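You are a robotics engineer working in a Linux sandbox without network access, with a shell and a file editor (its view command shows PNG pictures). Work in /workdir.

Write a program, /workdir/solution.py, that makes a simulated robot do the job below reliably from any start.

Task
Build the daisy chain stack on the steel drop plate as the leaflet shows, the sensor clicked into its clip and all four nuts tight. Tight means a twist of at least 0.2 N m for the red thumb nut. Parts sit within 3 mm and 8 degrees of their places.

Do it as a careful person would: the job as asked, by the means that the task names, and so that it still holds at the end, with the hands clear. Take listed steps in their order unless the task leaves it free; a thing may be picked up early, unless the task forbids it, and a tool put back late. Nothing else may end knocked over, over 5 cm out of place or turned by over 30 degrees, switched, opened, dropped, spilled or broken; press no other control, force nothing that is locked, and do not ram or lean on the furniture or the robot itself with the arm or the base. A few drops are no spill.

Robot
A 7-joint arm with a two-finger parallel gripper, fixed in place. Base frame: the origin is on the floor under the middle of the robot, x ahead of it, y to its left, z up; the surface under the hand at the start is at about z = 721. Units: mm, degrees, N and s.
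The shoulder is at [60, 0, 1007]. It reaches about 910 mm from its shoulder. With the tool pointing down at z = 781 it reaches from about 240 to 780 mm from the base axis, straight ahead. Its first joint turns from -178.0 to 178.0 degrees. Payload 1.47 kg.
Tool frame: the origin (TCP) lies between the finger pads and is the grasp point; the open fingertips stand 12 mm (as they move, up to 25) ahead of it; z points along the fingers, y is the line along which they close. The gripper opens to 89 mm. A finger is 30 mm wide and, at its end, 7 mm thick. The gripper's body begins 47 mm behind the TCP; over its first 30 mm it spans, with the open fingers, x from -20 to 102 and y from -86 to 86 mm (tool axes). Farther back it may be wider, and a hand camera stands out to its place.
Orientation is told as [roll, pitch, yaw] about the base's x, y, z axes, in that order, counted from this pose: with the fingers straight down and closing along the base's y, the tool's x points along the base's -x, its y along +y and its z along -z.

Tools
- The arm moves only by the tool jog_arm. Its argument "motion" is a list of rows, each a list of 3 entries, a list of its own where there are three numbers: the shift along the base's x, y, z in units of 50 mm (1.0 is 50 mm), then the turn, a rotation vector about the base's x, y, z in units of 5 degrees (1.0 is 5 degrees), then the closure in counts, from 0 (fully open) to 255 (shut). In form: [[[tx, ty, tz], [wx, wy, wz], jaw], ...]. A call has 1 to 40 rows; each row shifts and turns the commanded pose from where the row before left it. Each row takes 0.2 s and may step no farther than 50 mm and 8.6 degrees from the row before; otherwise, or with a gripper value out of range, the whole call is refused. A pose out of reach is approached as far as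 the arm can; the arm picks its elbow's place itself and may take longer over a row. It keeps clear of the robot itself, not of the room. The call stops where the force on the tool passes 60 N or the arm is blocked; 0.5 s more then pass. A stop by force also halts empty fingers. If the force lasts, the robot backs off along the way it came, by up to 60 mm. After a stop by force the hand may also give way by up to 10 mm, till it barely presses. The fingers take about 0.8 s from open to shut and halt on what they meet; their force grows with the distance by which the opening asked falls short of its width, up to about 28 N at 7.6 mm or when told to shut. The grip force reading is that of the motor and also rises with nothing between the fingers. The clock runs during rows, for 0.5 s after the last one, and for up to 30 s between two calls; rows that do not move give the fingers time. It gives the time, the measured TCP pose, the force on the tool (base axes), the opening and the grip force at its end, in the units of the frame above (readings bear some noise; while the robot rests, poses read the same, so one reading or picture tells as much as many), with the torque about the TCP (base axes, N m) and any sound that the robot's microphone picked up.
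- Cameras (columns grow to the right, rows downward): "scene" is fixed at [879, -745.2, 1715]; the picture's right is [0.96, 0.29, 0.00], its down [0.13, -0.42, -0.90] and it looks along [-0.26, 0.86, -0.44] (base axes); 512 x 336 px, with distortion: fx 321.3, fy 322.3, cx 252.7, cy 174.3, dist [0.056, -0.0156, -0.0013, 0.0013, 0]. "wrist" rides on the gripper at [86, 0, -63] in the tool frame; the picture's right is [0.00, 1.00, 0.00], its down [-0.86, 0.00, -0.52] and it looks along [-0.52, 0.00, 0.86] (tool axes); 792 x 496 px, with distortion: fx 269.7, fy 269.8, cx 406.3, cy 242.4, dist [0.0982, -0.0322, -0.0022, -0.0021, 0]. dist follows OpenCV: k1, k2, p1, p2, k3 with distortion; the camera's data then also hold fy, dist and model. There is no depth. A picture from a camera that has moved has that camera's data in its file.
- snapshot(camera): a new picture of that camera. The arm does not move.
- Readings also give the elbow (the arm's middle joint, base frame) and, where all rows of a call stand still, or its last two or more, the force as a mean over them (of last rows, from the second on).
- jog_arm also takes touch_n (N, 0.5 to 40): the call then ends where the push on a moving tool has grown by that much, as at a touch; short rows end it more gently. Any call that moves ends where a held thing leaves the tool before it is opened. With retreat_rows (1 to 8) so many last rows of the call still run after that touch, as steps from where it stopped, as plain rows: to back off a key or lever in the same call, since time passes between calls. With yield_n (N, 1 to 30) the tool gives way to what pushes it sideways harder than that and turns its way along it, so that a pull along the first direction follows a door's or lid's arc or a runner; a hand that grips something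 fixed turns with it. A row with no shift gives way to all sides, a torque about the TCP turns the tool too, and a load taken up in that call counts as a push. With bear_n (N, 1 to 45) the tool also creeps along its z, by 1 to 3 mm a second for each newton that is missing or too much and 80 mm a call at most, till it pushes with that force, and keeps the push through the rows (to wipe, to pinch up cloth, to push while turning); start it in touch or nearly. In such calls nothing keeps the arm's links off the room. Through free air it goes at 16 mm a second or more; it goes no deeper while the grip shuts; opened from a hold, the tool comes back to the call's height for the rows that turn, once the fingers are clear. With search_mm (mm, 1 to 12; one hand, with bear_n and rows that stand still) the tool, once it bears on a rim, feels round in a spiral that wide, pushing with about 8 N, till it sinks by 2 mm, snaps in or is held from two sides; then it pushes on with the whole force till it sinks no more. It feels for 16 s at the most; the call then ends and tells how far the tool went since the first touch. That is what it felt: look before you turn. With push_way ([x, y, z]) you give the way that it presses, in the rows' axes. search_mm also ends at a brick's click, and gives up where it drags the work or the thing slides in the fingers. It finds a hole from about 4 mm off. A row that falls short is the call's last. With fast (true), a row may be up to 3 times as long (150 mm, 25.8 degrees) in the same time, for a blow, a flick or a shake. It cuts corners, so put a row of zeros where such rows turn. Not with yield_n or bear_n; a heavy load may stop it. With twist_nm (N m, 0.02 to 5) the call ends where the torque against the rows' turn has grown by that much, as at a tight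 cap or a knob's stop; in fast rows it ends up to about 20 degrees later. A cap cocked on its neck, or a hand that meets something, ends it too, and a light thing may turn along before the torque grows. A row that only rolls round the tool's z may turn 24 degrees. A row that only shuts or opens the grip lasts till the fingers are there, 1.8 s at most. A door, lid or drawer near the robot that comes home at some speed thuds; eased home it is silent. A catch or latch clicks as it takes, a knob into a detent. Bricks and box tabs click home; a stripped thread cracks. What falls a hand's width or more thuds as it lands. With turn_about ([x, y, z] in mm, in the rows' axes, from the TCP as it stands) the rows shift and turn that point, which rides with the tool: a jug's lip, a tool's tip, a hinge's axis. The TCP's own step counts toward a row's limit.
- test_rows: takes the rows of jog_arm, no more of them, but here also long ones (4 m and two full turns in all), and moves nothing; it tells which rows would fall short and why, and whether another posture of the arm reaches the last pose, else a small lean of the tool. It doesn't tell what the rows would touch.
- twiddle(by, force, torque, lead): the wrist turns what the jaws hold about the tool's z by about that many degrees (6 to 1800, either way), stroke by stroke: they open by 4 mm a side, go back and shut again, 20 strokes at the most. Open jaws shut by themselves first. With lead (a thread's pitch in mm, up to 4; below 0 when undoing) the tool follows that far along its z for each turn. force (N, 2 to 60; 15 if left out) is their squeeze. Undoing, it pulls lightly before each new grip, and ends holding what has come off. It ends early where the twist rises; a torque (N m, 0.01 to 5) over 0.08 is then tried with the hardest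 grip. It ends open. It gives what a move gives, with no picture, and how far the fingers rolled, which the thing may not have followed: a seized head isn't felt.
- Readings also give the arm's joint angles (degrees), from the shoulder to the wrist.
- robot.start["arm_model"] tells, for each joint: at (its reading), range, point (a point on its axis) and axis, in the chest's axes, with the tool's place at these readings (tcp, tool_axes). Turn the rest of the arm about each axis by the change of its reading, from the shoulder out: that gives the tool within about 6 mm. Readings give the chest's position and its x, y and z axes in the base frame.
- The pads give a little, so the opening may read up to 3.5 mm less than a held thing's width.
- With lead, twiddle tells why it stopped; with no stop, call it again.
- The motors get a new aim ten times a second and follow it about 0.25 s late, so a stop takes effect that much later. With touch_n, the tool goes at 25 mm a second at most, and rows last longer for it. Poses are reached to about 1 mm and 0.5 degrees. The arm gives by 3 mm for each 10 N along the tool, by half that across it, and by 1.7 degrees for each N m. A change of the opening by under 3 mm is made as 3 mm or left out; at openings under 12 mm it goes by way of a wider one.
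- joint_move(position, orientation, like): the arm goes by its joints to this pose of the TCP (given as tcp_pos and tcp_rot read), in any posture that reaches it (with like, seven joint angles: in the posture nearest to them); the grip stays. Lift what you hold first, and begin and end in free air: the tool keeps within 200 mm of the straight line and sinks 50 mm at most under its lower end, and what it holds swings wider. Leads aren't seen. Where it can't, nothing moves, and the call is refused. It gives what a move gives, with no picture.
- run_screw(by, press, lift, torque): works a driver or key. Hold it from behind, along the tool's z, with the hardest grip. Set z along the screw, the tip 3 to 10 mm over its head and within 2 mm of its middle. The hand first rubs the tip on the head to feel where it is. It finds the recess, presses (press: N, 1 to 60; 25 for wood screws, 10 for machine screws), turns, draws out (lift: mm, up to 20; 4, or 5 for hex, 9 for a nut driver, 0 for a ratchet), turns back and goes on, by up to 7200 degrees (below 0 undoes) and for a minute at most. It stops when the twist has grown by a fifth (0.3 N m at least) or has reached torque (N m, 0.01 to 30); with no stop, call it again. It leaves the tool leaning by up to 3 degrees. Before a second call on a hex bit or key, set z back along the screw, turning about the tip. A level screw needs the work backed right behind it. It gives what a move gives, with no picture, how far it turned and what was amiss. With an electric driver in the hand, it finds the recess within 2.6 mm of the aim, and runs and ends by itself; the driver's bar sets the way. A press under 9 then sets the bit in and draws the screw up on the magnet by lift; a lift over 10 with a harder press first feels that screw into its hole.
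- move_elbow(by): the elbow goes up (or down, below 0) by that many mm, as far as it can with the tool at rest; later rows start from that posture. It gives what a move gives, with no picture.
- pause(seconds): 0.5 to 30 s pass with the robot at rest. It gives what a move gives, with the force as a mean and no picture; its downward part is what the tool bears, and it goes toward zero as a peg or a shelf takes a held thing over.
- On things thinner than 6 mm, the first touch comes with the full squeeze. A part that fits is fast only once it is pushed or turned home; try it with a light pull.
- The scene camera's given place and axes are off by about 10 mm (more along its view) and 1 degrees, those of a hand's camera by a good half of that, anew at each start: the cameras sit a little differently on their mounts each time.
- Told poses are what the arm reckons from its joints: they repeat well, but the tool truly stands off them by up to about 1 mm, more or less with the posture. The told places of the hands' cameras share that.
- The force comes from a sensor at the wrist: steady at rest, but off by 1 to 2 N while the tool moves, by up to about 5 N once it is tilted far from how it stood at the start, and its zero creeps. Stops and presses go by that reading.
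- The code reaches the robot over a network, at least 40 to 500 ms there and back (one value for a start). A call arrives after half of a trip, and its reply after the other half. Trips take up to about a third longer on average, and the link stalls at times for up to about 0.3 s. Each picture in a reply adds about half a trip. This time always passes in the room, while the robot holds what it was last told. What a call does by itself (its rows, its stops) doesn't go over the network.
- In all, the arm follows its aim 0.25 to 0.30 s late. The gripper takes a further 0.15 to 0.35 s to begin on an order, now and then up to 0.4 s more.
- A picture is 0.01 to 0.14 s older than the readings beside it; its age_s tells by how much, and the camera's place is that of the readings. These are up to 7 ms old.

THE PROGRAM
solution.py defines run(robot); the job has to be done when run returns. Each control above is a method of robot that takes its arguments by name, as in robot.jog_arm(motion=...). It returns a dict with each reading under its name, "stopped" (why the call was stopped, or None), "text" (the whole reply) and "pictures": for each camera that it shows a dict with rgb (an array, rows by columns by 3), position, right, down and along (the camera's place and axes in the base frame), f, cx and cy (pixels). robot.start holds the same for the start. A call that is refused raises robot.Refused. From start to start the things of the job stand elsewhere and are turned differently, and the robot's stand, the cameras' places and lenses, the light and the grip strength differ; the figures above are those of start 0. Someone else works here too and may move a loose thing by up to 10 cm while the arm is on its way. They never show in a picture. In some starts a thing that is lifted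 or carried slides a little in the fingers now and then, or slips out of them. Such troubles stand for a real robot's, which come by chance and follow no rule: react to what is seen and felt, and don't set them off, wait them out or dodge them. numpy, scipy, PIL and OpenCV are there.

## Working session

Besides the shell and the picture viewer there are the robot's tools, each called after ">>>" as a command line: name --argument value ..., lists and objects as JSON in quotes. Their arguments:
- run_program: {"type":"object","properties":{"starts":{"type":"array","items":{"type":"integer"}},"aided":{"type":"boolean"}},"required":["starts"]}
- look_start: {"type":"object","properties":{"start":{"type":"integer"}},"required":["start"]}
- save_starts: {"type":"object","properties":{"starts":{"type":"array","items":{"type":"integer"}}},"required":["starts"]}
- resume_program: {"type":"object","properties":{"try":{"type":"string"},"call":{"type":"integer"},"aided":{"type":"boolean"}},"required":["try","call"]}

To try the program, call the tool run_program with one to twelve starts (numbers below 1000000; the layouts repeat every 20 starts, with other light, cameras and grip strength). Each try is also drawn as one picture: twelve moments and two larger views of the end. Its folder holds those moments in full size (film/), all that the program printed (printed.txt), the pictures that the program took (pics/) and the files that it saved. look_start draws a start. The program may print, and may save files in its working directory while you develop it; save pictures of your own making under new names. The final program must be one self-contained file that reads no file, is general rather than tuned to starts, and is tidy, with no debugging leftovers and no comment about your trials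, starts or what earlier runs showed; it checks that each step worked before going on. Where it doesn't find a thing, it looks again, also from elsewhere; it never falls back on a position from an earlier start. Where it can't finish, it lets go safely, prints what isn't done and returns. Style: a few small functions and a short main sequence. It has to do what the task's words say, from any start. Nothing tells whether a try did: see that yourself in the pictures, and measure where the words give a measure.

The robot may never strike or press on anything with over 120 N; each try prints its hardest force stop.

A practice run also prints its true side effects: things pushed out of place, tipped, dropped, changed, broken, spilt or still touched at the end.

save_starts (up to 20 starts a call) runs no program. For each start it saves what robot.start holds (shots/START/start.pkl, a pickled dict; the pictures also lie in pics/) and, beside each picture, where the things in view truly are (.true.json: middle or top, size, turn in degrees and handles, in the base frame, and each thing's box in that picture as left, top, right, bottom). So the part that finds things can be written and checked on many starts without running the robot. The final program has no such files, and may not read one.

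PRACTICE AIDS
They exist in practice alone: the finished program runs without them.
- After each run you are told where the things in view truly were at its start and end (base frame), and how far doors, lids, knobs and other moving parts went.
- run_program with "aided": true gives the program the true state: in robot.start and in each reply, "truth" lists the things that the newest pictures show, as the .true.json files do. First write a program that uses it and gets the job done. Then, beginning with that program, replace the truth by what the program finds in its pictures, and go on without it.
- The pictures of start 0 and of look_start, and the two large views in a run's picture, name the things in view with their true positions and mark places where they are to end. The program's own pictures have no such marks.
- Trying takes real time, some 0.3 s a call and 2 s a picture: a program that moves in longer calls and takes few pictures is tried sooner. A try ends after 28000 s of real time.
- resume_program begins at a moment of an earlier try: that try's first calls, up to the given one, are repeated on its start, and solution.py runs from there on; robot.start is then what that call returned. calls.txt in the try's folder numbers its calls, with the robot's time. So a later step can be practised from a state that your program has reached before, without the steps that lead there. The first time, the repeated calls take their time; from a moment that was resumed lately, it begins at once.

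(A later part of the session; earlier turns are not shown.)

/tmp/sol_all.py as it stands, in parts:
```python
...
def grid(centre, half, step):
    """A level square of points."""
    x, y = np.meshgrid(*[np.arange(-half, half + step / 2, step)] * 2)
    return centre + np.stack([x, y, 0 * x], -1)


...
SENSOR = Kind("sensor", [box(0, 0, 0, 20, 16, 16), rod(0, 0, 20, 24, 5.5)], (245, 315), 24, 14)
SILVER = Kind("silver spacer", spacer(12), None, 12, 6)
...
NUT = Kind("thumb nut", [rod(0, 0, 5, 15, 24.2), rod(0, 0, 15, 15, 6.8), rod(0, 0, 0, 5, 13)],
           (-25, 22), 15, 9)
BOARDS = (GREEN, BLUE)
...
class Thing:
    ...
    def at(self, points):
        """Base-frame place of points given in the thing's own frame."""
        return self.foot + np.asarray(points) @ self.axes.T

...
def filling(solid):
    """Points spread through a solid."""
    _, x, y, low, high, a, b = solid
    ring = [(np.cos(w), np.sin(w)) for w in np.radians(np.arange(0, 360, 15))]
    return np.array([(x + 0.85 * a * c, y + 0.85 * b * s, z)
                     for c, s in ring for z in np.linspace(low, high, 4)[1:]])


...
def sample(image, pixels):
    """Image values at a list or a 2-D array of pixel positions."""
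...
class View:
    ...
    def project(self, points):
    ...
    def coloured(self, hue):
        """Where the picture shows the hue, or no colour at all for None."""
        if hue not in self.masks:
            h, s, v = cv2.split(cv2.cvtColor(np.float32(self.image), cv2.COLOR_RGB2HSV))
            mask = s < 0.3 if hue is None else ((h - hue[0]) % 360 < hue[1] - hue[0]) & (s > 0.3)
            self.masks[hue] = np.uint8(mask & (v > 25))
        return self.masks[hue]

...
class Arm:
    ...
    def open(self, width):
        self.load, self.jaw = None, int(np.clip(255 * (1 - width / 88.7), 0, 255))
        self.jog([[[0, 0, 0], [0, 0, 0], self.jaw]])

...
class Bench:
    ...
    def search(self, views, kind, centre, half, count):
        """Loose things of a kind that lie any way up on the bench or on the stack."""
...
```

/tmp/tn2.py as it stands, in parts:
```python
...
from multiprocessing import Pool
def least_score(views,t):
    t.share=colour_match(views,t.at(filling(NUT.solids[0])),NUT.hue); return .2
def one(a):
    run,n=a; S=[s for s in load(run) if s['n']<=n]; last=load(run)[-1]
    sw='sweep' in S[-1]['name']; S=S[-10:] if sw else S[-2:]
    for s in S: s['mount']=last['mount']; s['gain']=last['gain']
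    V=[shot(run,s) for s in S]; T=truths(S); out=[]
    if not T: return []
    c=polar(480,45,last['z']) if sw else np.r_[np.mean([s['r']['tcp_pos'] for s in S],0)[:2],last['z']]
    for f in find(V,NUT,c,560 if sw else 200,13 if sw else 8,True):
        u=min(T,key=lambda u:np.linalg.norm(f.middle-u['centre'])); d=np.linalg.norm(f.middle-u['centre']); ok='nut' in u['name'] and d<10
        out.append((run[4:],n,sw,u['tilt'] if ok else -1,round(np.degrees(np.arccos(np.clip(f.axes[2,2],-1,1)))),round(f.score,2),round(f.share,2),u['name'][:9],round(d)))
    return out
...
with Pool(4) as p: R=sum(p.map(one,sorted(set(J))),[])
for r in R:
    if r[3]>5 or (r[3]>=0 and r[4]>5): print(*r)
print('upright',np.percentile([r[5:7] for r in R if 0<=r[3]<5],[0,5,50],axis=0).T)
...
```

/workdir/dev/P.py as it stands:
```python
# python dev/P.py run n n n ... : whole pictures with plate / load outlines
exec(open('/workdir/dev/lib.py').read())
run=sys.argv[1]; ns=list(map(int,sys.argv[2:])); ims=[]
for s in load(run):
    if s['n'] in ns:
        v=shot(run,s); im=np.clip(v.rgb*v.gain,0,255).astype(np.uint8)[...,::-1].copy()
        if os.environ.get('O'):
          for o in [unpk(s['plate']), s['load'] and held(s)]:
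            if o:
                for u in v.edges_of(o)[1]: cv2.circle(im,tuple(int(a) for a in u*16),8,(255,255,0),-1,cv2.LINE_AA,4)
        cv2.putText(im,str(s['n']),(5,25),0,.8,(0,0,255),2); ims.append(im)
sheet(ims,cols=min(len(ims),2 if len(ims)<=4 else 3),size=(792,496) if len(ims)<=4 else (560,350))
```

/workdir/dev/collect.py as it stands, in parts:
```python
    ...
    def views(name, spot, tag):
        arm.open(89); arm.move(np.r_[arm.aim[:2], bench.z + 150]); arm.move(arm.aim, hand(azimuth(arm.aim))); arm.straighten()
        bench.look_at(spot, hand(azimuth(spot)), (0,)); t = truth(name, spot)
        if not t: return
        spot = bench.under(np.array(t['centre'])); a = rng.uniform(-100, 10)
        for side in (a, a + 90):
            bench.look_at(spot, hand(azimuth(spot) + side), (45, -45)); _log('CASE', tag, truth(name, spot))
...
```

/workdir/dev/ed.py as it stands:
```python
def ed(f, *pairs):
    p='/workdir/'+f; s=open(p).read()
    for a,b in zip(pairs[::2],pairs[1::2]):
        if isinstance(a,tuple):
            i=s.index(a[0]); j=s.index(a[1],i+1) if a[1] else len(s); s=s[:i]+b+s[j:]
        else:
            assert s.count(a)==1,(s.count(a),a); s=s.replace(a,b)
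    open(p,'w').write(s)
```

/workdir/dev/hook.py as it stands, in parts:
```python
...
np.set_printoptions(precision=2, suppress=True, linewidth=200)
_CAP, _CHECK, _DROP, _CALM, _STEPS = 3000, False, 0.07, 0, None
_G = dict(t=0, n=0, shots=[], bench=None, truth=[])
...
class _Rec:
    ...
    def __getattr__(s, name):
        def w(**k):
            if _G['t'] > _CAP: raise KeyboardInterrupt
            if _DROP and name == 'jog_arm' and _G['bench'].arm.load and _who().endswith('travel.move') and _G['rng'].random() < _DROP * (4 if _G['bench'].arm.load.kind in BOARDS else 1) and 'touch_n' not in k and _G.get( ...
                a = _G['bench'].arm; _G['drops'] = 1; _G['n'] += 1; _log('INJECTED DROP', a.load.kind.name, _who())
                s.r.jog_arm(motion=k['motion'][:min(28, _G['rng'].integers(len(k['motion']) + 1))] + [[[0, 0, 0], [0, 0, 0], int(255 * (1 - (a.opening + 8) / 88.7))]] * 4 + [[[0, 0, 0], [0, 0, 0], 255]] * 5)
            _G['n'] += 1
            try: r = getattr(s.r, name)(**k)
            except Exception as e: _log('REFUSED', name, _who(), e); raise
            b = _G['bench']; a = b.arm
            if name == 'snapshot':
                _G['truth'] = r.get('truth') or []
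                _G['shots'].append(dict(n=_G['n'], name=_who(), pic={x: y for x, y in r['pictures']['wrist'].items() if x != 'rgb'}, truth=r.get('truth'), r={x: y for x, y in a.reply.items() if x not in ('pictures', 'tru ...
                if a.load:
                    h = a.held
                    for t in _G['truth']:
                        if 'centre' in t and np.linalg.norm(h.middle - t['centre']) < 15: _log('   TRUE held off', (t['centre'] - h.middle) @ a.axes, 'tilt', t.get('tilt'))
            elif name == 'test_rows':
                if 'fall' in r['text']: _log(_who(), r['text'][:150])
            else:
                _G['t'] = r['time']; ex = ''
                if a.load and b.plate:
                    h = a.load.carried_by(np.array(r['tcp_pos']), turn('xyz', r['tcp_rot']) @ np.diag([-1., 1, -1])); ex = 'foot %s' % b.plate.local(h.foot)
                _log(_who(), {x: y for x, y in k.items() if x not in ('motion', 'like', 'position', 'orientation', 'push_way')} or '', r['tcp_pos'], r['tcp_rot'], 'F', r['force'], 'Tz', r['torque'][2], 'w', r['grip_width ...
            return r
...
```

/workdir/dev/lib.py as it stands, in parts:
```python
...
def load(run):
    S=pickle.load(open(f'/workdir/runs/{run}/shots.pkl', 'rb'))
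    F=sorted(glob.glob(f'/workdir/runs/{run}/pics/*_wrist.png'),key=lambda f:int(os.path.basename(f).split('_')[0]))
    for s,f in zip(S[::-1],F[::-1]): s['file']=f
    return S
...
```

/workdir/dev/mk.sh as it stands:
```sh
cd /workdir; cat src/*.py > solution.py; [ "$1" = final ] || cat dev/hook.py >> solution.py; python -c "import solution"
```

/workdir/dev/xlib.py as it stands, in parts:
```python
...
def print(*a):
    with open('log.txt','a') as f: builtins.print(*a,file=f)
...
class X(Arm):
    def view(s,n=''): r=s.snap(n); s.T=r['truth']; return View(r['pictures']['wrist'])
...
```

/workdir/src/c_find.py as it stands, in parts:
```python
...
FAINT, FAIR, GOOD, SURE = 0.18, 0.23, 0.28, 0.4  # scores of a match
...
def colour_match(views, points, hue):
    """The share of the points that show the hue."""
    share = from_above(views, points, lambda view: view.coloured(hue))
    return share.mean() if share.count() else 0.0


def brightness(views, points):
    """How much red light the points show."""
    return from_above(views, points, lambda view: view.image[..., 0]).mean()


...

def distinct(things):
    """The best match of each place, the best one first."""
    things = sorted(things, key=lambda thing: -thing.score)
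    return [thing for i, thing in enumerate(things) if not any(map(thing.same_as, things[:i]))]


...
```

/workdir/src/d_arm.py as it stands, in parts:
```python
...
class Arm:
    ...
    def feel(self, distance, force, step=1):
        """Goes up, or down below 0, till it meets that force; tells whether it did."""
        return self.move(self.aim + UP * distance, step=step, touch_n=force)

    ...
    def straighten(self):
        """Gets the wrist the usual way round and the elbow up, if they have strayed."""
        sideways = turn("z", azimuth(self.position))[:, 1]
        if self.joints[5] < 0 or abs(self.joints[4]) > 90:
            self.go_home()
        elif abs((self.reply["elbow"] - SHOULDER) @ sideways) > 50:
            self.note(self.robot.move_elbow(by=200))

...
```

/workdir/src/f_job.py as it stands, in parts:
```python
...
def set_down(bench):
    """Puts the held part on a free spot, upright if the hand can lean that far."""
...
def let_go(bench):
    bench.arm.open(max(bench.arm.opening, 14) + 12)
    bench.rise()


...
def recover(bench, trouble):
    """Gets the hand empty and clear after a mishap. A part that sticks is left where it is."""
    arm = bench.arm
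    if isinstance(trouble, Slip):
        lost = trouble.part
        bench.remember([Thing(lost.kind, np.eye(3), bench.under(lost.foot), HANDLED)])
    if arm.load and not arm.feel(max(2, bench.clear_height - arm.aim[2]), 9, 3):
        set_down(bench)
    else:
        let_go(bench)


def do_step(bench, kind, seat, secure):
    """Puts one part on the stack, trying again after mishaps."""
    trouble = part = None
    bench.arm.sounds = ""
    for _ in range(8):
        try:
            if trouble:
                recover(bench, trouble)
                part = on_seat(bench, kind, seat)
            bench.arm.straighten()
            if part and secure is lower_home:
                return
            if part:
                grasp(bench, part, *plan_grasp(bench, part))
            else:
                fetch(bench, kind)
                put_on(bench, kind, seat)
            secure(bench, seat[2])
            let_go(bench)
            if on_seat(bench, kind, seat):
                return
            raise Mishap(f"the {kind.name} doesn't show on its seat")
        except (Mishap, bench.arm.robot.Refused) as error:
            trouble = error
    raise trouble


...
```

```bash
cd /workdir && cat > /tmp/e16.py <<'EOF'
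exec(open('/workdir/dev/ed.py').read())
ed('src/c_find.py',
('def least_score','def distinct'),'''def has_lead(view, thing):
    """Does the thing's colour run on far beyond it, as it does along a plug's lead?"""
    seen = sample(view.coloured(thing.kind.hue), view.project(grid(thing.middle, 32, 1)))
    patches, _ = ndimage.label(seen, np.ones((3, 3)))
    return patches[29:36, 29:36].max() in np.r_[patches[[0, -1]], patches.T[[0, -1]]]


def least_score(views, thing):
    """What a match must score: plugs and the leaflet's pictures look much like fallen parts."""
    if thing.upright or thing.kind is SENSOR:
        return GOOD
    if thing.kind in BOARDS:
        return 0.45
    if thing.kind is SILVER:
        like_a_plug = brightness(views, thing.at(filling(SILVER.solids[0]))) < 83
    else:
        like_a_plug = any(has_lead(view, thing) for view in views[:2])
    return 0.54 if like_a_plug else SURE if thing.kind is NUT else GOOD


''')
EOF
python /tmp/e16.py; sh dev/mk.sh; python - <<'EOF'
s=open('/tmp/tn2.py').read()
s=s.replace("t.share=colour_match(views,t.at(filling(NUT.solids[0])),NUT.hue)","t.share=sum(has_lead(v,t) for v in views[:2])")
s=s[:s.index("for r in R:\n")]+'''
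print('true tumbled',[(float(r[5]),r[6]) for r in R if r[3]>5 and r[4]>5])
print('upright',np.bincount([r[6] for r in R if 0<=r[3]<5]))
for k in range(3): print('false',k,[(r[0],r[1],r[4],float(r[5]),r[7][:5],r[8]) for r in sorted(R,key=lambda r:-r[5]) if r[3]<0 and r[6]==k][:9])
'''
open('/tmp/tn3.py','w').write(s)
s=s.replace('NUT','BRASS').replace("'nut' in","'brass' in").replace("[-7::2]","[-17::2]").replace("J=[(","J=[('019_start63',n) for n in (910,940,970)]+[('020_start71',n) for n in (445,625)]\nK=[(")
open('/tmp/tn4.py','w').write(s)
EOF
python /tmp/tn3.py; python /tmp/tn4.py
```

```text
true tumbled [(0.57, 0), (0.5, 0), (0.57, 0), (0.58, 0), (0.63, 0), (0.5, 0), (0.51, 0), (0.49, 0), (0.51, 0), (0.52, 0), (0.61, 0), (0.63, 0), (0.47, 0), (0.65, 0), (0.51, 0), (0.38, 0), (0.44, 0), (0.41, 0), (0.42, 0), (0.42, 0), (0.42, 0), (0.43, 0), (0.44, 0)]
upright [134   8   4]
false 0 [('start79', 753, 90, 0.28, 'red t', 162), ('start46', 384, 90, 0.23, 'red t', 111), ('start49', 554, 42, 0.22, 'red t', 131), ('start49', 634, 42, 0.21, 'red t', 144), ('start74', 22, 90, 0.21, 'short', 108), ('start74', 852, 90, 0.21, 'red t', 181)]
false 1 [('start49', 714, 90, 0.38, 'daisy', 127), ('start80', 1920, 42, 0.29, 'long ', 59), ('start49', 22, 42, 0.28, 'red b', 8), ('start80', 1954, 42, 0.28, 'long ', 68), ('start46', 22, 90, 0.24, 'daisy', 177), ('start74', 1091, 42, 0.24, 'short', 14), ('start70', 799, 42, 0.23, 'short', 45), ('start70', 799, 0, 0.23, 'purpl', 81), ('start75', 22, 42, 0.23, 'daisy', 282)]
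false 2 [('start47', 954, 90, 0.49, 'red b', 6), ('start47', 925, 90, 0.48, 'red b', 12), ('start47', 867, 90, 0.47, 'red b', 6), ('start47', 896, 90, 0.45, 'red b', 6), ('start49', 736, 42, 0.4, 'red b', 107), ('start78', 22, 42, 0.38, 'black', 247), ('start75', 771, 90, 0.36, 'red b', 8), ('start78', 668, 90, 0.36, 'red b', 9), ('start38', 22, 42, 0.35, 'black', 250)]
true tumbled [(0.35, 0), (0.33, 0), (0.33, 0), (0.51, 0), (0.53, 0), (0.51, 0)]
upright [110   4   3]
false 0 [('start64', 403, 0, 0.49, 'long ', 29), ('start64', 403, 90, 0.37, 'purpl', 14), ('start73', 828, 90, 0.34, 'purpl', 13), ('start78', 562, 90, 0.33, 'purpl', 19), ('start78', 530, 0, 0.32, 'green', 33), ('start77', 869, 90, 0.3, 'red b', 112), ('start79', 574, 90, 0.3, 'purpl', 20), ('start48', 526, 90, 0.29, 'purpl', 15), ('start75', 412, 0, 0.29, 'short', 7)]
false 1 [('start46', 215, 0, 0.37, 'long ', 12), ('start75', 433, 90, 0.37, 'purpl', 19), ('start46', 322, 90, 0.34, 'purpl', 18), ('start80', 1866, 90, 0.33, 'purpl', 14), ('start80', 1758, 90, 0.32, 'purpl', 14), ('start38', 697, 90, 0.31, 'purpl', 14), ('start80', 1785, 90, 0.31, 'purpl', 14), ('start80', 1839, 90, 0.31, 'purpl', 14), ('start80', 1920, 90, 0.31, 'purpl', 14)]
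false 2 [('start75', 685, 90, 0.41, 'yello', 2), ('start49', 408, 90, 0.4, 'yello', 2), ('start38', 772, 90, 0.39, 'yello', 1), ('start49', 408, 90, 0.39, 'yello', 2), ('start63', 910, 90, 0.39, 'yello', 2), ('start76', 22, 90, 0.39, 'yello', 1), ('start78', 764, 90, 0.39, 'yello', 3), ('start49', 22, 90, 0.38, 'yello', 1), ('start51', 22, 90, 0.38, 'red b', 42)]
```

```bash
cd /workdir && cat > /tmp/e17.py <<'EOF'
exec(open('/workdir/dev/ed.py').read())
ed('src/c_find.py','0.54 if like_a_plug else SURE if thing.kind is NUT else GOOD','0.54 if like_a_plug else GOOD')
ed('dev/hook.py',"(4 if _G['bench'].arm.load.kind in BOARDS else 1)","_BIAS.get(_G['bench'].arm.load.kind, 0)",'3000, False, 0.07, 0, None','3200, False, 0.2, 0, None; _BIAS = {NUT: 1}')
EOF
python /tmp/e17.py; sh dev/mk.sh
```

```text
(no output)
```

>>> run_program --starts '[14,74,94,134,81,82,83,84]' --aided true

```text
start 14: the program ran to its end; ended at 1646 s after 858 calls; force stops 0; side effects: none; picture: runs/022_start14/film.png
truly, at the start (base frame, mm): short silver spacer middle [700.0, 416.0, 718.0], turned 89.0 degrees; long brass spacer middle [516.0, 56.0, 724.0], turned -147.0 degrees; short silver spacer middle [582.0, 387.0, 718.0], turned -78.0 degrees; long brass spacer middle [427.0, 278.0, 724.0], turned 72.0 degrees; long brass spacer middle [461.0, 244.0, 724.0], turned 65.0 degrees; short silver spacer middle [653.0, 136.0, 718.0], turned -5.0 degrees; long brass spacer middle [378.0, 538.0, 724.0], turned -25.0 degrees; green daisy chain board middle [252.0, 538.0, 721.0], turned 30.0 degrees; blue daisy chain board middle [545.0, 526.0, 721.0], turned -25.0 degrees; red thumb nut middle [820.0, 353.0, 720.0], turned 179.0 degrees; red thumb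 nut middle [596.0, 226.0, 726.0], turned 164.0 degrees; red thumb nut middle [688.0, 343.0, 722.0], turned -34.0 degrees; red thumb nut middle [443.0, 160.0, 720.0], turned 137.0 degrees; purple shock sensor middle [413.0, 584.0, 720.0], turned -180.0 degrees; steel drop plate middle [448.0, 420.0, 743.0], turned -49.0 degrees
truly, at the end (base frame, mm): long brass spacer middle [452.0, 371.0, 752.0], turned -123.0 degrees; green daisy chain board middle [437.0, 433.0, 747.0], turned -50.0 degrees; blue daisy chain board middle [437.0, 433.0, 772.0], turned -50.0 degrees; red thumb nut middle [452.0, 371.0, 773.0], turned -105.0 degrees; red thumb nut middle [424.0, 494.0, 773.0], turned 77.0 degrees; red thumb nut middle [496.0, 408.0, 773.0], turned 99.0 degrees; red thumb nut middle [379.0, 457.0, 773.0], turned -77.0 degrees; purple shock sensor middle [499.0, 360.0, 738.0], turned 131.0 degrees; steel drop plate middle [448.0, 420.0, 743.0], turned -50.0 degrees; red test lead middle [671.0, 88.0, 715.0]

start 74: the program ran to its end; ended at 1036 s after 680 calls; force stops 0; side effects: none; picture: runs/022_start74/film.png
truly, at the start (base frame, mm): short silver spacer middle [700.0, 416.0, 718.0], turned 89.0 degrees; long brass spacer middle [516.0, 56.0, 724.0], turned -147.0 degrees; short silver spacer middle [582.0, 387.0, 718.0], turned -78.0 degrees; long brass spacer middle [427.0, 278.0, 724.0], turned 72.0 degrees; short silver spacer middle [403.0, 201.0, 718.0], turned -127.0 degrees; long brass spacer middle [461.0, 244.0, 724.0], turned 65.0 degrees; short silver spacer middle [653.0, 136.0, 718.0], turned -5.0 degrees; long brass spacer middle [378.0, 538.0, 724.0], turned -25.0 degrees; green daisy chain board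 middle [252.0, 538.0, 721.0], turned 30.0 degrees; blue daisy chain board middle [545.0, 526.0, 721.0], turned -25.0 degrees; red thumb nut middle [820.0, 353.0, 720.0], turned 179.0 degrees; red thumb nut middle [596.0, 226.0, 726.0], turned 164.0 degrees; red thumb nut middle [688.0, 343.0, 722.0], turned -34.0 degrees; red thumb nut middle [443.0, 160.0, 720.0], turned 137.0 degrees; purple shock sensor middle [413.0, 584.0, 720.0], turned -180.0 degrees; steel drop plate middle [448.0, 420.0, 743.0], turned -49.0 degrees
truly, at the end (base frame, mm): 
Stopped: the arm didn't get where it was sent. Not fitted: thumb nut, thumb nut

start 94: the program ran to its end; ended at 1031 s after 717 calls; force stops 0; side effects: none; picture: runs/022_start94/film.png
truly, at the start (base frame, mm): short silver spacer middle [700.0, 416.0, 718.0], turned 89.0 degrees; long brass spacer middle [516.0, 56.0, 724.0], turned -147.0 degrees; short silver spacer middle [582.0, 387.0, 718.0], turned -78.0 degrees; long brass spacer middle [427.0, 278.0, 724.0], turned 72.0 degrees; short silver spacer middle [403.0, 201.0, 718.0], turned -127.0 degrees; long brass spacer middle [461.0, 244.0, 724.0], turned 65.0 degrees; short silver spacer middle [653.0, 136.0, 718.0], turned -5.0 degrees; long brass spacer middle [378.0, 538.0, 724.0], turned -25.0 degrees; green daisy chain board middle [252.0, 538.0, 721.0], turned 30.0 degrees; blue daisy chain board middle [545.0, 526.0, 721.0], turned -25.0 degrees; red thumb nut middle [820.0, 354.0, 720.0], turned 179.0 degrees; red thumb nut middle [596.0, 226.0, 726.0], turned 164.0 degrees; red thumb nut middle [698.0, 352.0, 724.0], turned -42.0 degrees; red thumb nut middle [443.0, 160.0, 720.0], turned 137.0 degrees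; purple shock sensor middle [413.0, 584.0, 720.0], turned -180.0 degrees; steel drop plate middle [448.0, 420.0, 743.0], turned -49.0 degrees
truly, at the end (base frame, mm): long brass spacer middle [452.0, 371.0, 752.0], turned -125.0 degrees; long brass spacer middle [496.0, 408.0, 752.0], turned 93.0 degrees; long brass spacer middle [380.0, 456.0, 752.0], turned -2.0 degrees; green daisy chain board middle [438.0, 432.0, 747.0], turned -49.0 degrees; blue daisy chain board middle [437.0, 433.0, 772.0], turned -49.0 degrees; red thumb nut middle [820.0, 354.0, 720.0], turned 179.0 degrees; red thumb nut middle [496.0, 409.0, 773.0], turned -66.0 degrees; red thumb nut middle [424.0, 494.0, 773.0], turned -33.0 degrees; red thumb nut middle [373.0, 399.0, 722.0], turned -52.0 degrees; purple shock sensor middle [499.0, 361.0, 738.0], turned 132.0 degrees; steel drop plate middle [448.0, 421.0, 743.0], turned -50.0 degrees; daisy chain stack leaflet middle [702.0, 664.0, 845.0], turned -50.0 degrees
Stopped: the arm didn't get where it was sent. Not fitted: thumb nut, thumb nut

start 134: the program ran to its end; ended at 1837 s after 996 calls; force stops 0; side effects: none; picture: runs/022_start134/film.png
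truly, at the start (base frame, mm): long brass spacer middle [516.0, 56.0, 724.0], turned -147.0 degrees; short silver spacer middle [582.0, 387.0, 718.0], turned -78.0 degrees; long brass spacer middle [427.0, 278.0, 724.0], turned 72.0 degrees; short silver spacer middle [403.0, 201.0, 718.0], turned -127.0 degrees; long brass spacer middle [461.0, 244.0, 724.0], turned 65.0 degrees; short silver spacer middle [653.0, 136.0, 718.0], turned -5.0 degrees; long brass spacer middle [378.0, 538.0, 724.0], turned -25.0 degrees; green daisy chain board middle [252.0, 538.0, 721.0], turned 30.0 degrees; blue daisy chain board middle [545.0, 526.0, 721.0], turned -25.0 degrees; red thumb nut middle [820.0, 353.0, 720.0], turned 179.0 degrees; red thumb nut middle [596.0, 226.0, 726.0], turned 164.0 degrees; red thumb nut middle [696.0, 352.0, 724.0], turned -44.0 degrees; red thumb nut middle [443.0, 160.0, 720.0], turned 137.0 degrees; purple shock sensor middle [413.0, 584.0, 720.0], turned -180.0 degrees; steel drop plate middle [448.0, 420.0, 743.0], turned -49.0 degrees; red test lead middle [672.0, 88.0, 715.0]
truly, at the end (base frame, mm): green daisy chain board middle [438.0, 430.0, 747.0], turned -50.0 degrees; blue daisy chain board middle [439.0, 430.0, 772.0], turned -50.0 degrees; red thumb nut middle [452.0, 369.0, 773.0], turned -42.0 degrees; red thumb nut middle [496.0, 406.0, 773.0], turned -58.0 degrees; red thumb nut middle [425.0, 492.0, 773.0], turned -13.0 degrees; red thumb nut middle [380.0, 455.0, 773.0], turned -69.0 degrees; purple shock sensor middle [499.0, 357.0, 738.0], turned 128.0 degrees; steel drop plate middle [449.0, 418.0, 743.0], turned -50.0 degrees; red test lead middle [672.0, 88.0, 715.0]

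start 81: the program ran to its end; ended at 1306 s after 852 calls; force stops 0; side effects: none; picture: runs/022_start81/film.png
truly, at the start (base frame, mm): short silver spacer middle [557.0, 139.0, 719.0], turned -111.0 degrees; long brass spacer middle [476.0, 162.0, 725.0], turned 107.0 degrees; short silver spacer middle [528.0, 396.0, 719.0], turned 1.0 degrees; long brass spacer middle [494.0, 488.0, 725.0], turned 125.0 degrees; short silver spacer middle [411.0, 616.0, 719.0], turned 116.0 degrees; long brass spacer middle [507.0, 118.0, 725.0], turned 48.0 degrees; short silver spacer middle [755.0, 286.0, 719.0], turned 12.0 degrees; long brass spacer middle [571.0, 352.0, 731.0], turned -51.0 degrees; green daisy chain board middle [148.0, 531.0, 721.0], turned -78.0 degrees; blue daisy chain board middle [290.0, 654.0, 721.0], turned -152.0 degrees; red thumb nut middle [640.0, 159.0, 720.0], turned 166.0 degrees; red thumb nut middle [342.0, 360.0, 720.0], turned -16.0 degrees; red thumb nut middle [543.0, 531.0, 720.0], turned -3.0 degrees; red thumb nut middle [391.0, 308.0, 720.0], turned -68.0 degrees; purple shock sensor middle [453.0, 531.0, 721.0], turned -45.0 degrees; steel drop plate middle [397.0, 450.0, 743.0], turned -42.0 degrees
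truly, at the end (base frame, mm): long brass spacer middle [324.0, 475.0, 752.0], turned 147.0 degrees; long brass spacer middle [407.0, 401.0, 752.0], turned 98.0 degrees; green daisy chain board middle [384.0, 460.0, 747.0], turned -42.0 degrees; blue daisy chain board middle [385.0, 460.0, 773.0], turned -41.0 degrees; red thumb nut middle [362.0, 519.0, 773.0], turned 44.0 degrees; red thumb nut middle [324.0, 476.0, 773.0], turned -138.0 degrees; red thumb nut middle [446.0, 444.0, 773.0], turned 104.0 degrees; purple shock sensor middle [455.0, 396.0, 739.0], turned 139.0 degrees; steel drop plate middle [397.0, 449.0, 743.0], turned -42.0 degrees; daisy chain stack leaflet middle [655.0, 688.0, 845.0], turned -44.0 degrees
Stopped: the arm didn't get where it was sent. Not fitted: thumb nut

start 82: the program ran to its end; ended at 798 s after 514 calls; force stops 0; side effects: none; picture: runs/022_start82/film.png
truly, at the start (base frame, mm): short silver spacer middle [326.0, 324.0, 732.0], turned -9.0 degrees; long brass spacer middle [525.0, 196.0, 738.0], turned 16.0 degrees; short silver spacer middle [557.0, 109.0, 738.0], turned 113.0 degrees; long brass spacer middle [685.0, 29.0, 738.0], turned 94.0 degrees; short silver spacer middle [591.0, 377.0, 732.0], turned 142.0 degrees; long brass spacer middle [794.0, 117.0, 738.0], turned -120.0 degrees; short silver spacer middle [433.0, 76.0, 732.0], turned -4.0 degrees; long brass spacer middle [737.0, 90.0, 738.0], turned -150.0 degrees; green daisy chain board middle [270.0, 412.0, 735.0], turned -142.0 degrees; blue daisy chain board middle [392.0, 598.0, 735.0], turned 39.0 degrees; red thumb nut middle [641.0, 335.0, 734.0], turned 155.0 degrees; red thumb nut middle [678.0, 277.0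, 734.0], turned 138.0 degrees; red thumb nut middle [558.0, 340.0, 734.0], turned 61.0 degrees; red thumb nut middle [345.0, 229.0, 734.0], turned 73.0 degrees; purple shock sensor middle [392.0, 491.0, 734.0], turned -117.0 degrees; steel drop plate middle [449.0, 304.0, 757.0], turned -49.0 degrees
truly, at the end (base frame, mm): long brass spacer middle [380.0, 339.0, 766.0], turned 70.0 degrees; green daisy chain board middle [438.0, 315.0, 761.0], turned -49.0 degrees; blue daisy chain board middle [439.0, 316.0, 786.0], turned 130.0 degrees; red thumb nut middle [641.0, 335.0, 734.0], turned 155.0 degrees; red thumb nut middle [678.0, 277.0, 734.0], turned 138.0 degrees; red thumb nut middle [436.0, 368.0, 787.0], turned -176.0 degrees; purple shock sensor middle [500.0, 244.0, 753.0], turned 132.0 degrees; steel drop plate middle [449.0, 304.0, 757.0], turned -49.0 degrees; daisy chain stack leaflet middle [744.0, 444.0, 859.0], turned -49.0 degrees
Stopped: the arm didn't get where it was sent. Not fitted: thumb nut, thumb nut, thumb nut, thumb nut

start 83: the program ran to its end; ended at 1376 s after 826 calls; force stops 0; side effects: none; picture: runs/022_start83/film.png
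truly, at the start (base frame, mm): short silver spacer middle [439.0, 235.0, 725.0], turned 90.0 degrees; long brass spacer middle [289.0, 306.0, 725.0], turned 82.0 degrees; short silver spacer middle [474.0, 283.0, 725.0], turned -164.0 degrees; long brass spacer middle [509.0, 165.0, 725.0], turned 148.0 degrees; short silver spacer middle [545.0, 545.0, 719.0], turned -126.0 degrees; long brass spacer middle [548.0, 354.0, 731.0], turned -165.0 degrees; short silver spacer middle [605.0, 302.0, 719.0], turned 132.0 degrees; long brass spacer middle [722.0, 396.0, 725.0], turned -71.0 degrees; green daisy chain board middle [129.0, 594.0, 721.0], turned 35.0 degrees; blue daisy chain board middle [221.0, 460.0, 721.0], turned -72.0 degrees; red thumb nut middle [442.0, 608.0, 720.0], turned 99.0 degrees; red thumb nut middle [508.0, 391.0, 727.0], turned 71.0 degrees; red thumb nut middle [344.0, 401.0, 720.0], turned -128.0 degrees; red thumb nut middle [369.0, 240.0, 720.0], turned 174.0 degrees; purple shock sensor middle [273.0, 752.0, 721.0], turned -167.0 degrees; steel drop plate middle [354.0, 511.0, 743.0], turned -47.0 degrees
truly, at the end (base frame, mm): green daisy chain board middle [343.0, 523.0, 747.0], turned -48.0 degrees; blue daisy chain board middle [343.0, 522.0, 773.0], turned -47.0 degrees; red thumb nut middle [403.0, 501.0, 773.0], turned -12.0 degrees; red thumb nut middle [285.0, 545.0, 773.0], turned -142.0 degrees; red thumb nut middle [328.0, 584.0, 773.0], turned 13.0 degrees; red thumb nut middle [360.0, 462.0, 773.0], turned -50.0 degrees; purple shock sensor middle [407.0, 453.0, 739.0], turned -48.0 degrees; steel drop plate middle [354.0, 511.0, 743.0], turned -48.0 degrees

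start 84: the program ran to its end; ended at 1712 s after 886 calls; force stops 0; side effects: none; picture: runs/022_start84/film.png
truly, at the start (base frame, mm): short silver spacer middle [396.0, 296.0, 730.0], turned -89.0 degrees; long brass spacer middle [439.0, 541.0, 736.0], turned 90.0 degrees; short silver spacer middle [483.0, 193.0, 736.0], turned -99.0 degrees; long brass spacer middle [513.0, 536.0, 736.0], turned 78.0 degrees; short silver spacer middle [680.0, 295.0, 730.0], turned 30.0 degrees; long brass spacer middle [468.0, 465.0, 736.0], turned 104.0 degrees; short silver spacer middle [310.0, 337.0, 730.0], turned 126.0 degrees; long brass spacer middle [240.0, 354.0, 736.0], turned -178.0 degrees; green daisy chain board middle [312.0, 782.0, 732.0], turned 44.0 degrees; blue daisy chain board middle [247.0, 648.0, 732.0], turned -32.0 degrees; red thumb nut middle [500.0, 293.0, 737.0], turned -120.0 degrees; red thumb nut middle [720.0, 247.0, 731.0], turned 1.0 degrees; red thumb nut middle [532.0, 140.0, 731.0], turned 168.0 degrees; red thumb nut middle [336.0, 285.0, 731.0], turned -166.0 degrees; purple shock sensor middle [419.0, 624.0, 732.0], turned 70.0 degrees; red test lead middle [599.0, 77.0, 726.0]
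truly, at the end (base frame, mm): green daisy chain board middle [362.0, 463.0, 758.0], turned -46.0 degrees; blue daisy chain board middle [362.0, 464.0, 783.0], turned -46.0 degrees; red thumb nut middle [422.0, 443.0, 784.0], turned -13.0 degrees; red thumb nut middle [380.0, 403.0, 784.0], turned -8.0 degrees; red thumb nut middle [303.0, 484.0, 784.0], turned -23.0 degrees; red thumb nut middle [344.0, 524.0, 784.0], turned -32.0 degrees; purple shock sensor middle [428.0, 395.0, 750.0], turned 43.0 degrees; steel drop plate middle [373.0, 452.0, 754.0], turned -46.0 degrees; red banana plug middle [672.0, 193.0, 730.0], turned -47.0 degrees; red test lead middle [599.0, 77.0, 726.0]; daisy chain stack leaflet middle [600.0, 670.0, 856.0], turned -45.0 degrees
```

```bash
cd /workdir; dev/M 022 | cut -c1-160; for r in 74 94 81 82; do grep TEXT runs/022_start$r/log.txt | head -2 | sed -E 's/chest position.*chest axes: [^|]*//; s/torque.*finger_force: [^|]*//' | cut -c1-600; done
```

```text
== 022_start134 done at: 294 349 393 487 547 636 735 874 919 968 1022 1264 1436 1612 1831 
  put_on.line_up the brass spacer has slid in the fingers @362
  pick.grasp the brass spacer has moved @434
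  INJECTED DROP thumb @729,820,930
== 022_start14 done at: 205 343 396 493 547 602 654 700 753 799 853 1096 1251 1426 1638 
  pick.grasp the silver spacer has moved @106
  INJECTED DROP thumb @488,678
== 022_start74 done at: 183 232 270 351 396 442 486 522 561 597 641 824 977 
  INJECTED DROP thumb @643
  on_seat.follow_plate.look_at.travel.move the arm didn't get where it was sent @649,654,659,664,669,674,679
== 022_start81 done at: 170 211 293 329 407 553 600 634 669 704 809 936 1071 1250 
  put_on.feel_way_in the green board doesn't find its way in @323
  put_on.line_up the blue board has slid in the fingers @509
  INJECTED DROP thumb @829
  on_seat.follow_plate.look_at.travel.move the arm didn't get where it was sent @833,836,839,842,845,848,851
== 022_start82 done at: 256 297 342 383 421 477 520 568 608 688 745 
  INJECTED DROP thumb @490
  on_seat.follow_plate.look_at.travel.move the arm didn't get where it was sent @494,497,500,503,506,509,512
== 022_start83 done at: 221 306 350 389 427 477 518 560 597 682 737 877 1081 1230 1370 
  INJECTED DROP thumb @595
== 022_start84 done at: 257 309 355 431 488 640 688 744 834 878 978 1159 1324 1483 1706 
  put_on.line_up the green board has slid in the fingers @278
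  INJECTED DROP thumb @548,818
== 022_start94 done at: 174 218 281 357 398 457 500 534 570 604 649 845 975 
  pick.grasp the silver spacer has moved @138
  INJECTED DROP thumb @679
  on_seat.follow_plate.look_at.travel.move the arm didn't get where it was sent @686,691,696,701,706,711,716
649 1013    TEXT time: 1013.4 | tcp_pos: [365.0, 464.5, 826.6] | tcp_rot: [0.1, -0.2, 94.5] | force: [-0.8, -0.2, 0.3] | | joint angles: [-0.8, 94.6, 103.0, 100.7, -92.1, 103.4, -175.3] | elbow: [354.1, 47.0, 995.1] | out of reach, approached as far as the arm can: row 1 (row 1: joint 7 at its end (1 is at the shoulder); short by 17.0 mm and 0.0 degrees) | joints allow a turn about the tool's z of: [350.0, 0.0] | 
654 1017    TEXT time: 1017.0 | tcp_pos: [362.1, 465.6, 827.3] | tcp_rot: [-0.1, 0.3, 94.8] | force: [-0.4, -0.7, -0.2] | | joint angles: [-0.7, 92.0, 101.1, 100.4, -90.0, 101.7, -175.3] | elbow: [354.1, 48.1, 1006.8] | out of reach, approached as far as the arm can: row 1 (row 1: joint 7 at its end (1 is at the shoulder); short by 20.0 mm and 0.0 degrees) | joints allow a turn about the tool's z of: [350.0, 0.0] | 
686 1012    TEXT time: 1011.5 | tcp_pos: [355.6, 472.1, 827.4] | tcp_rot: [-0.1, -0.2, 95.7] | force: [1.5, -0.9, -0.3] | | joint angles: [0.1, 92.0, 101.1, 100.4, -90.1, 101.1, -175.4] | elbow: [353.0, 51.9, 1007.0] | out of reach, approached as far as the arm can: row 1 (row 1: joint 7 at its end (1 is at the shoulder); short by 27.0 mm and 0.0 degrees) | joints allow a turn about the tool's z of: [350.0, 0.0] | 
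691 1015    TEXT time: 1014.6 | tcp_pos: [359.4, 468.2, 827.6] | tcp_rot: [-0.1, -0.1, 95.1] | force: [1.5, -1.3, -0.3] | | joint angles: [-1.1, 88.8, 98.6, 100.7, -87.3, 98.1, -175.3] | elbow: [354.1, 45.9, 1021.0] | out of reach, approached as far as the arm can: row 1 (row 1: joint 7 at its end (1 is at the shoulder); short by 23.0 mm and 1.0 degrees) | joints allow a turn about the tool's z of: [350.0, 0.0] | 
833 1290    TEXT time: 1290.0 | tcp_pos: [252.5, 514.5, 830.7] | tcp_rot: [0.1, -0.2, 108.0] | force: [-0.4, 0.0, -0.3] | | joint angles: [10.9, 93.7, 102.8, 102.1, -90.9, 103.1, -175.5] | elbow: [338.1, 106.1, 1000.1] | out of reach, approached as far as the arm can: row 1 (row 1: joint 7 at its end (1 is at the shoulder); short by 30.0 mm and 0.0 degrees) | joints allow a turn about the tool's z of: [350.0, 0.0] | 
836 1292    TEXT time: 1292.5 | tcp_pos: [262.1, 506.9, 829.4] | tcp_rot: [0.2, -0.3, 107.0] | force: [-0.5, 0.1, -0.3] | | joint angles: [10.3, 98.9, 106.6, 103.1, -95.1, 107.8, -175.6] | elbow: [337.9, 101.8, 975.9] | out of reach, approached as far as the arm can: row 1 (row 1: joint 7 at its end (1 is at the shoulder); short by 28.0 mm and 1.0 degrees) | joints allow a turn about the tool's z of: [350.0, 0.0] | 
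494 780    TEXT time: 780.3 | tcp_pos: [319.2, 385.2, 840.7] | tcp_rot: [-0.1, 0.1, 101.4] | force: [0.2, 0.1, 0.1] | | joint angles: [-12.5, 102.4, 108.6, 121.0, -91.6, 112.3, -175.3] | elbow: [354.0, -14.0, 960.0] | out of reach, approached as far as the arm can: row 1 (row 1: joint 7 at its end (1 is at the shoulder); short by 23.0 mm and 0.0 degrees) | joints allow a turn about the tool's z of: [350.0, 0.0] | 
497 783    TEXT time: 783.0 | tcp_pos: [320.4, 385.3, 841.0] | tcp_rot: [-0.2, 0.2, 101.3] | force: [-0.3, 0.0, -0.2] | | joint angles: [-12.5, 102.3, 108.6, 120.8, -91.6, 112.3, -175.4] | elbow: [354.0, -14.0, 961.0] | out of reach, approached as far as the arm can: row 1 (row 1: joint 7 at its end (1 is at the shoulder); short by 39.0 mm and 0.0 degrees) | joints allow a turn about the tool's z of: [350.0, 0.0] | 
```

```bash
cd /workdir && W=170 dev/L 022_start82 488 494; cat > /tmp/e18.py <<'EOF'
exec(open('/workdir/dev/ed.py').read())
ed('src/f_job.py',('    if arm.load and not arm.feel','def do_step'),'''    if not arm.load or arm.feel(max(2, bench.clear_height - arm.aim[2]), 9, 3):
        let_go(bench)
    arm.straighten()
    if arm.load:
        set_down(bench)


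''')
ed('src/d_arm.py','abs(self.joints[4]) > 90:','abs(self.joints[4]) > 70 or abs(self.joints[6]) > 172:')
ed('dev/hook.py',"255]] * 5)\n","255]] * 5); k['motion'] = [[[0, 0, 0], [0, 0, 0], 255]]\n")
EOF
python /tmp/e18.py; W=200 dev/L 022_start81 283 345 | grep "TRUE\|rate\|feel_way_in.feel {touch_n: 4\|line_up \|line_up.sight\|MISHAP\|recover.feel" | sed -E 's/\[[-0-9. ]*\] \[[-0-9. ]*\] F/F/'; grep "line_up steel" runs/022_start81/log.txt | cut -c1-100
```

```text
488 762 TRUE held off [0.74 0.11 -0.1 ] tilt 0
488 762 > sight_load 0.4
492 778 recover.let_go.open [314.5 385.0 841.2] [-0.1 0.3 101.8] F [0.0 0.1 0.0] w 26.0 J7 -176 
494 780 TEXT time: 780.3 | tcp_pos: [319.2 385.2 840.7] | tcp_rot: [-0.1 0.1 101.4] | force: [0.2 0.1 0.1] | torque: [-0.01 0.02 -0.02] | grip_width: 88.8 | finger_force:
284 433 TRUE held off [-0.53 -0.13 -0.37] tilt 0
287 437 TRUE held off [0.3 0.2 -0.47] tilt 0
287 437 > line_up.sight_load 0.6
288 438 line_up F [-0.5 0.1 0.1] w 12.8 J7 -74 foot [-16.68 -0.54 67.43] 
289 439 line_up F [-0.4 -0.1 -0.3] w 12.8 J7 -74 foot [-16.97 0.26 64.53] 
289 439 > line_up steel [395.29 449.1 712.7 ] yaw -40.2 tilt 0.0/-8 s=0.32
290 441 feel_way_in.feel {touch_n: 4} F [-0.3 0.4 0.9] w 12.8 J7 -73 foot [-16.89 0.55 60.53] STOP 7: touch
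293 446 feel_way_in.feel {touch_n: 4} F [-0.5 -0.1 0.8] w 12.8 J7 -74 foot [-15.41 0.75 59.93] STOP 9: touch
296 450 feel_way_in.feel {touch_n: 4} F [-0.2 -0.1 1.0] w 12.8 J7 -73 foot [-18.4 0.54 60.53] STOP 8: touch
299 454 feel_way_in.feel {touch_n: 4} F [-0.1 -0.3 0.9] w 12.8 J7 -73 foot [-16.7 2.29 60.53] STOP 8: touch
302 458 feel_way_in.feel {touch_n: 4} F [-0.3 0.1 0.9] w 12.8 J7 -73 foot [-16.5 -0.48 60.43] STOP 7: touch
305 462 feel_way_in.feel {touch_n: 4} F [-0.3 -0.1 1.1] w 12.8 J7 -74 foot [-13.69 0.12 60.23] STOP 8: touch
308 466 feel_way_in.feel {touch_n: 4} F [-0.2 0.2 0.9] w 12.8 J7 -73 foot [-19.11 0.65 60.43] STOP 9: touch
311 470 feel_way_in.feel {touch_n: 4} F [0.3 0.2 0.9] w 12.8 J7 -73 foot [-17.91 2.18 60.43] STOP 8: touch
314 474 feel_way_in.feel {touch_n: 4} F [-0.3 0.2 1.1] w 12.8 J7 -73 foot [-17.68 -0.89 60.63] STOP 8: touch
317 478 feel_way_in.feel {touch_n: 4} F [-0.4 0.3 0.9] w 12.8 J7 -73 foot [-15.16 1.96 59.83] STOP 9: touch
320 483 feel_way_in.feel {touch_n: 4} F [-0.3 0.5 0.7] w 12.8 J7 -74 foot [-14.08 -0.34 60.53] STOP 7: touch
323 487 feel_way_in.feel {touch_n: 4} F [-0.8 0.3 0.3] w 12.8 J7 -74 foot [-15.67 1.58 60.13] STOP 9: touch
323 487 MISHAP feel_way_in the green board doesnt find its way in
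324 492 recover.feel {touch_n: 9} F [-0.3 0.0 -0.3] w 12.8 J7 -76 foot [-15.73 0.71 121.33] 
335 511 > on_seat.rate green [383.48 461.67 739.93] yaw -41.9 tilt 0.0/-6 s=0.00 loc [-17.38 0.03 27.23]
345 523 > grasp.rate green [199.66 475.34 712.42] yaw -106.3 tilt 0.0/60 s=0.63 loc [-163.06 -112.91 -0.28]
84 151   > put_on.line_up steel  [396.08 450.03 712.7 ] yaw -41.8 tilt 0.0/-14 s=0.48
121 198   > put_on.line_up steel  [396.42 449.78 712.7 ] yaw -41.8 tilt 0.0/-11 s=0.39
171 276   > put_on.line_up steel  [396.2  450.12 712.7 ] yaw -41.9 tilt 0.0/-15 s=0.45
204 317   > put_on.line_up steel  [396.3  449.83 712.7 ] yaw -41.8 tilt 0.0/-15 s=0.46
256 394   > put_on.line_up steel  [396.23 449.92 712.7 ] yaw -41.8 tilt 0.0/-9 s=0.49
289 439   > put_on.line_up steel  [395.29 449.1  712.7 ] yaw -40.2 tilt 0.0/-8 s=0.32
358 542   > put_on.line_up steel  [395.37 449.46 712.7 ] yaw -40.8 tilt 0.0/-7 s=0.31
389 589   > put_on.line_up steel  [396.24 449.6  712.7 ] yaw -41.6 tilt 0.0/-4 s=0.40
419 623   > put_on.line_up steel  [396.03 449.96 712.7 ] yaw -41.8 tilt 0.0/-7 s=0.45
449 657   > put_on.line_up steel  [396.05 450.11 712.7 ] yaw -41.7 tilt 0.0/-6 s=0.43
479 693   > put_on.line_up steel  [396.18 450.08 712.7 ] yaw -41.7 tilt 0.0/-3 s=0.47
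544 800   > put_on.line_up steel  [396.81 450.86 712.7 ] yaw -41.4 tilt 0.0/-2 s=0.49
574 837   > put_on.line_up steel  [397.04 449.97 712.7 ] yaw -41.9 tilt 0.0/5 s=0.37
653 968   > put_on.line_up steel  [397.01 449.78 712.7 ] yaw -42.1 tilt 0.0/8 s=0.50
755 1142   > put_on.line_up steel  [397.52 449.67 712.7 ] yaw -42.2 tilt 0.0/12 s=0.38
```

```bash
cd /workdir && cat > /tmp/pb.py <<'EOF'
import re,glob,numpy as np
np.set_printoptions(precision=2,suppress=True,linewidth=200)
R=[]
def P(l):
    m=re.search(r'steel +\[ *(\S+) +(\S+) .*?yaw (\S+) .* s=(\S+)',l); return np.array([float(x) for x in m.groups()])
for d in sorted(glob.glob('/workdir/runs/01[5-9]*')+glob.glob('/workdir/runs/02*')):
    H=[];k=None;cur=None
    for l in open(d+'/log.txt'):
        if m:=re.search(r'grasp.rate (\w+)',l): k=m[1]
        if 'on_seat.follow_plate steel' in l: H.append(P(l))
        if 'line_up steel' in l:
            cur=None
            if k in('green','blue') and len(H)>3:
                p=P(l); ref=np.median(H[-5:],0); cur=[d[-11:],l.split()[0],k,*(p-ref)[:3],p[3],*(H[-1]-ref)[:3],0]; R.append(cur)
            else: H.append(P(l))
        if cur and 'feel_way_in.feel' in l and "'touch_n': 4" in l: cur[-1]+=1
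A=np.array([r[3:] for r in R]); print(len(A),A.mean(0),A.std(0))
for r in R:
    if r[-1]>1 or abs(r[5])>.6 or abs(r[9])>.6: print(r[:3],np.array(r[3:]))
EOF
python /tmp/pb.py; O=1 python dev/P.py 022_start81 282 284
```

```text
Traceback (most recent call last):
  File "/tmp/pb.py", line 8, in <module>
    for l in open(d+'/log.txt'):
             ~~~~^^^^^^^^^^^^^^
FileNotFoundError: [Errno 2] No such file or directory: '/workdir/runs/017_start47/log.txt'
```

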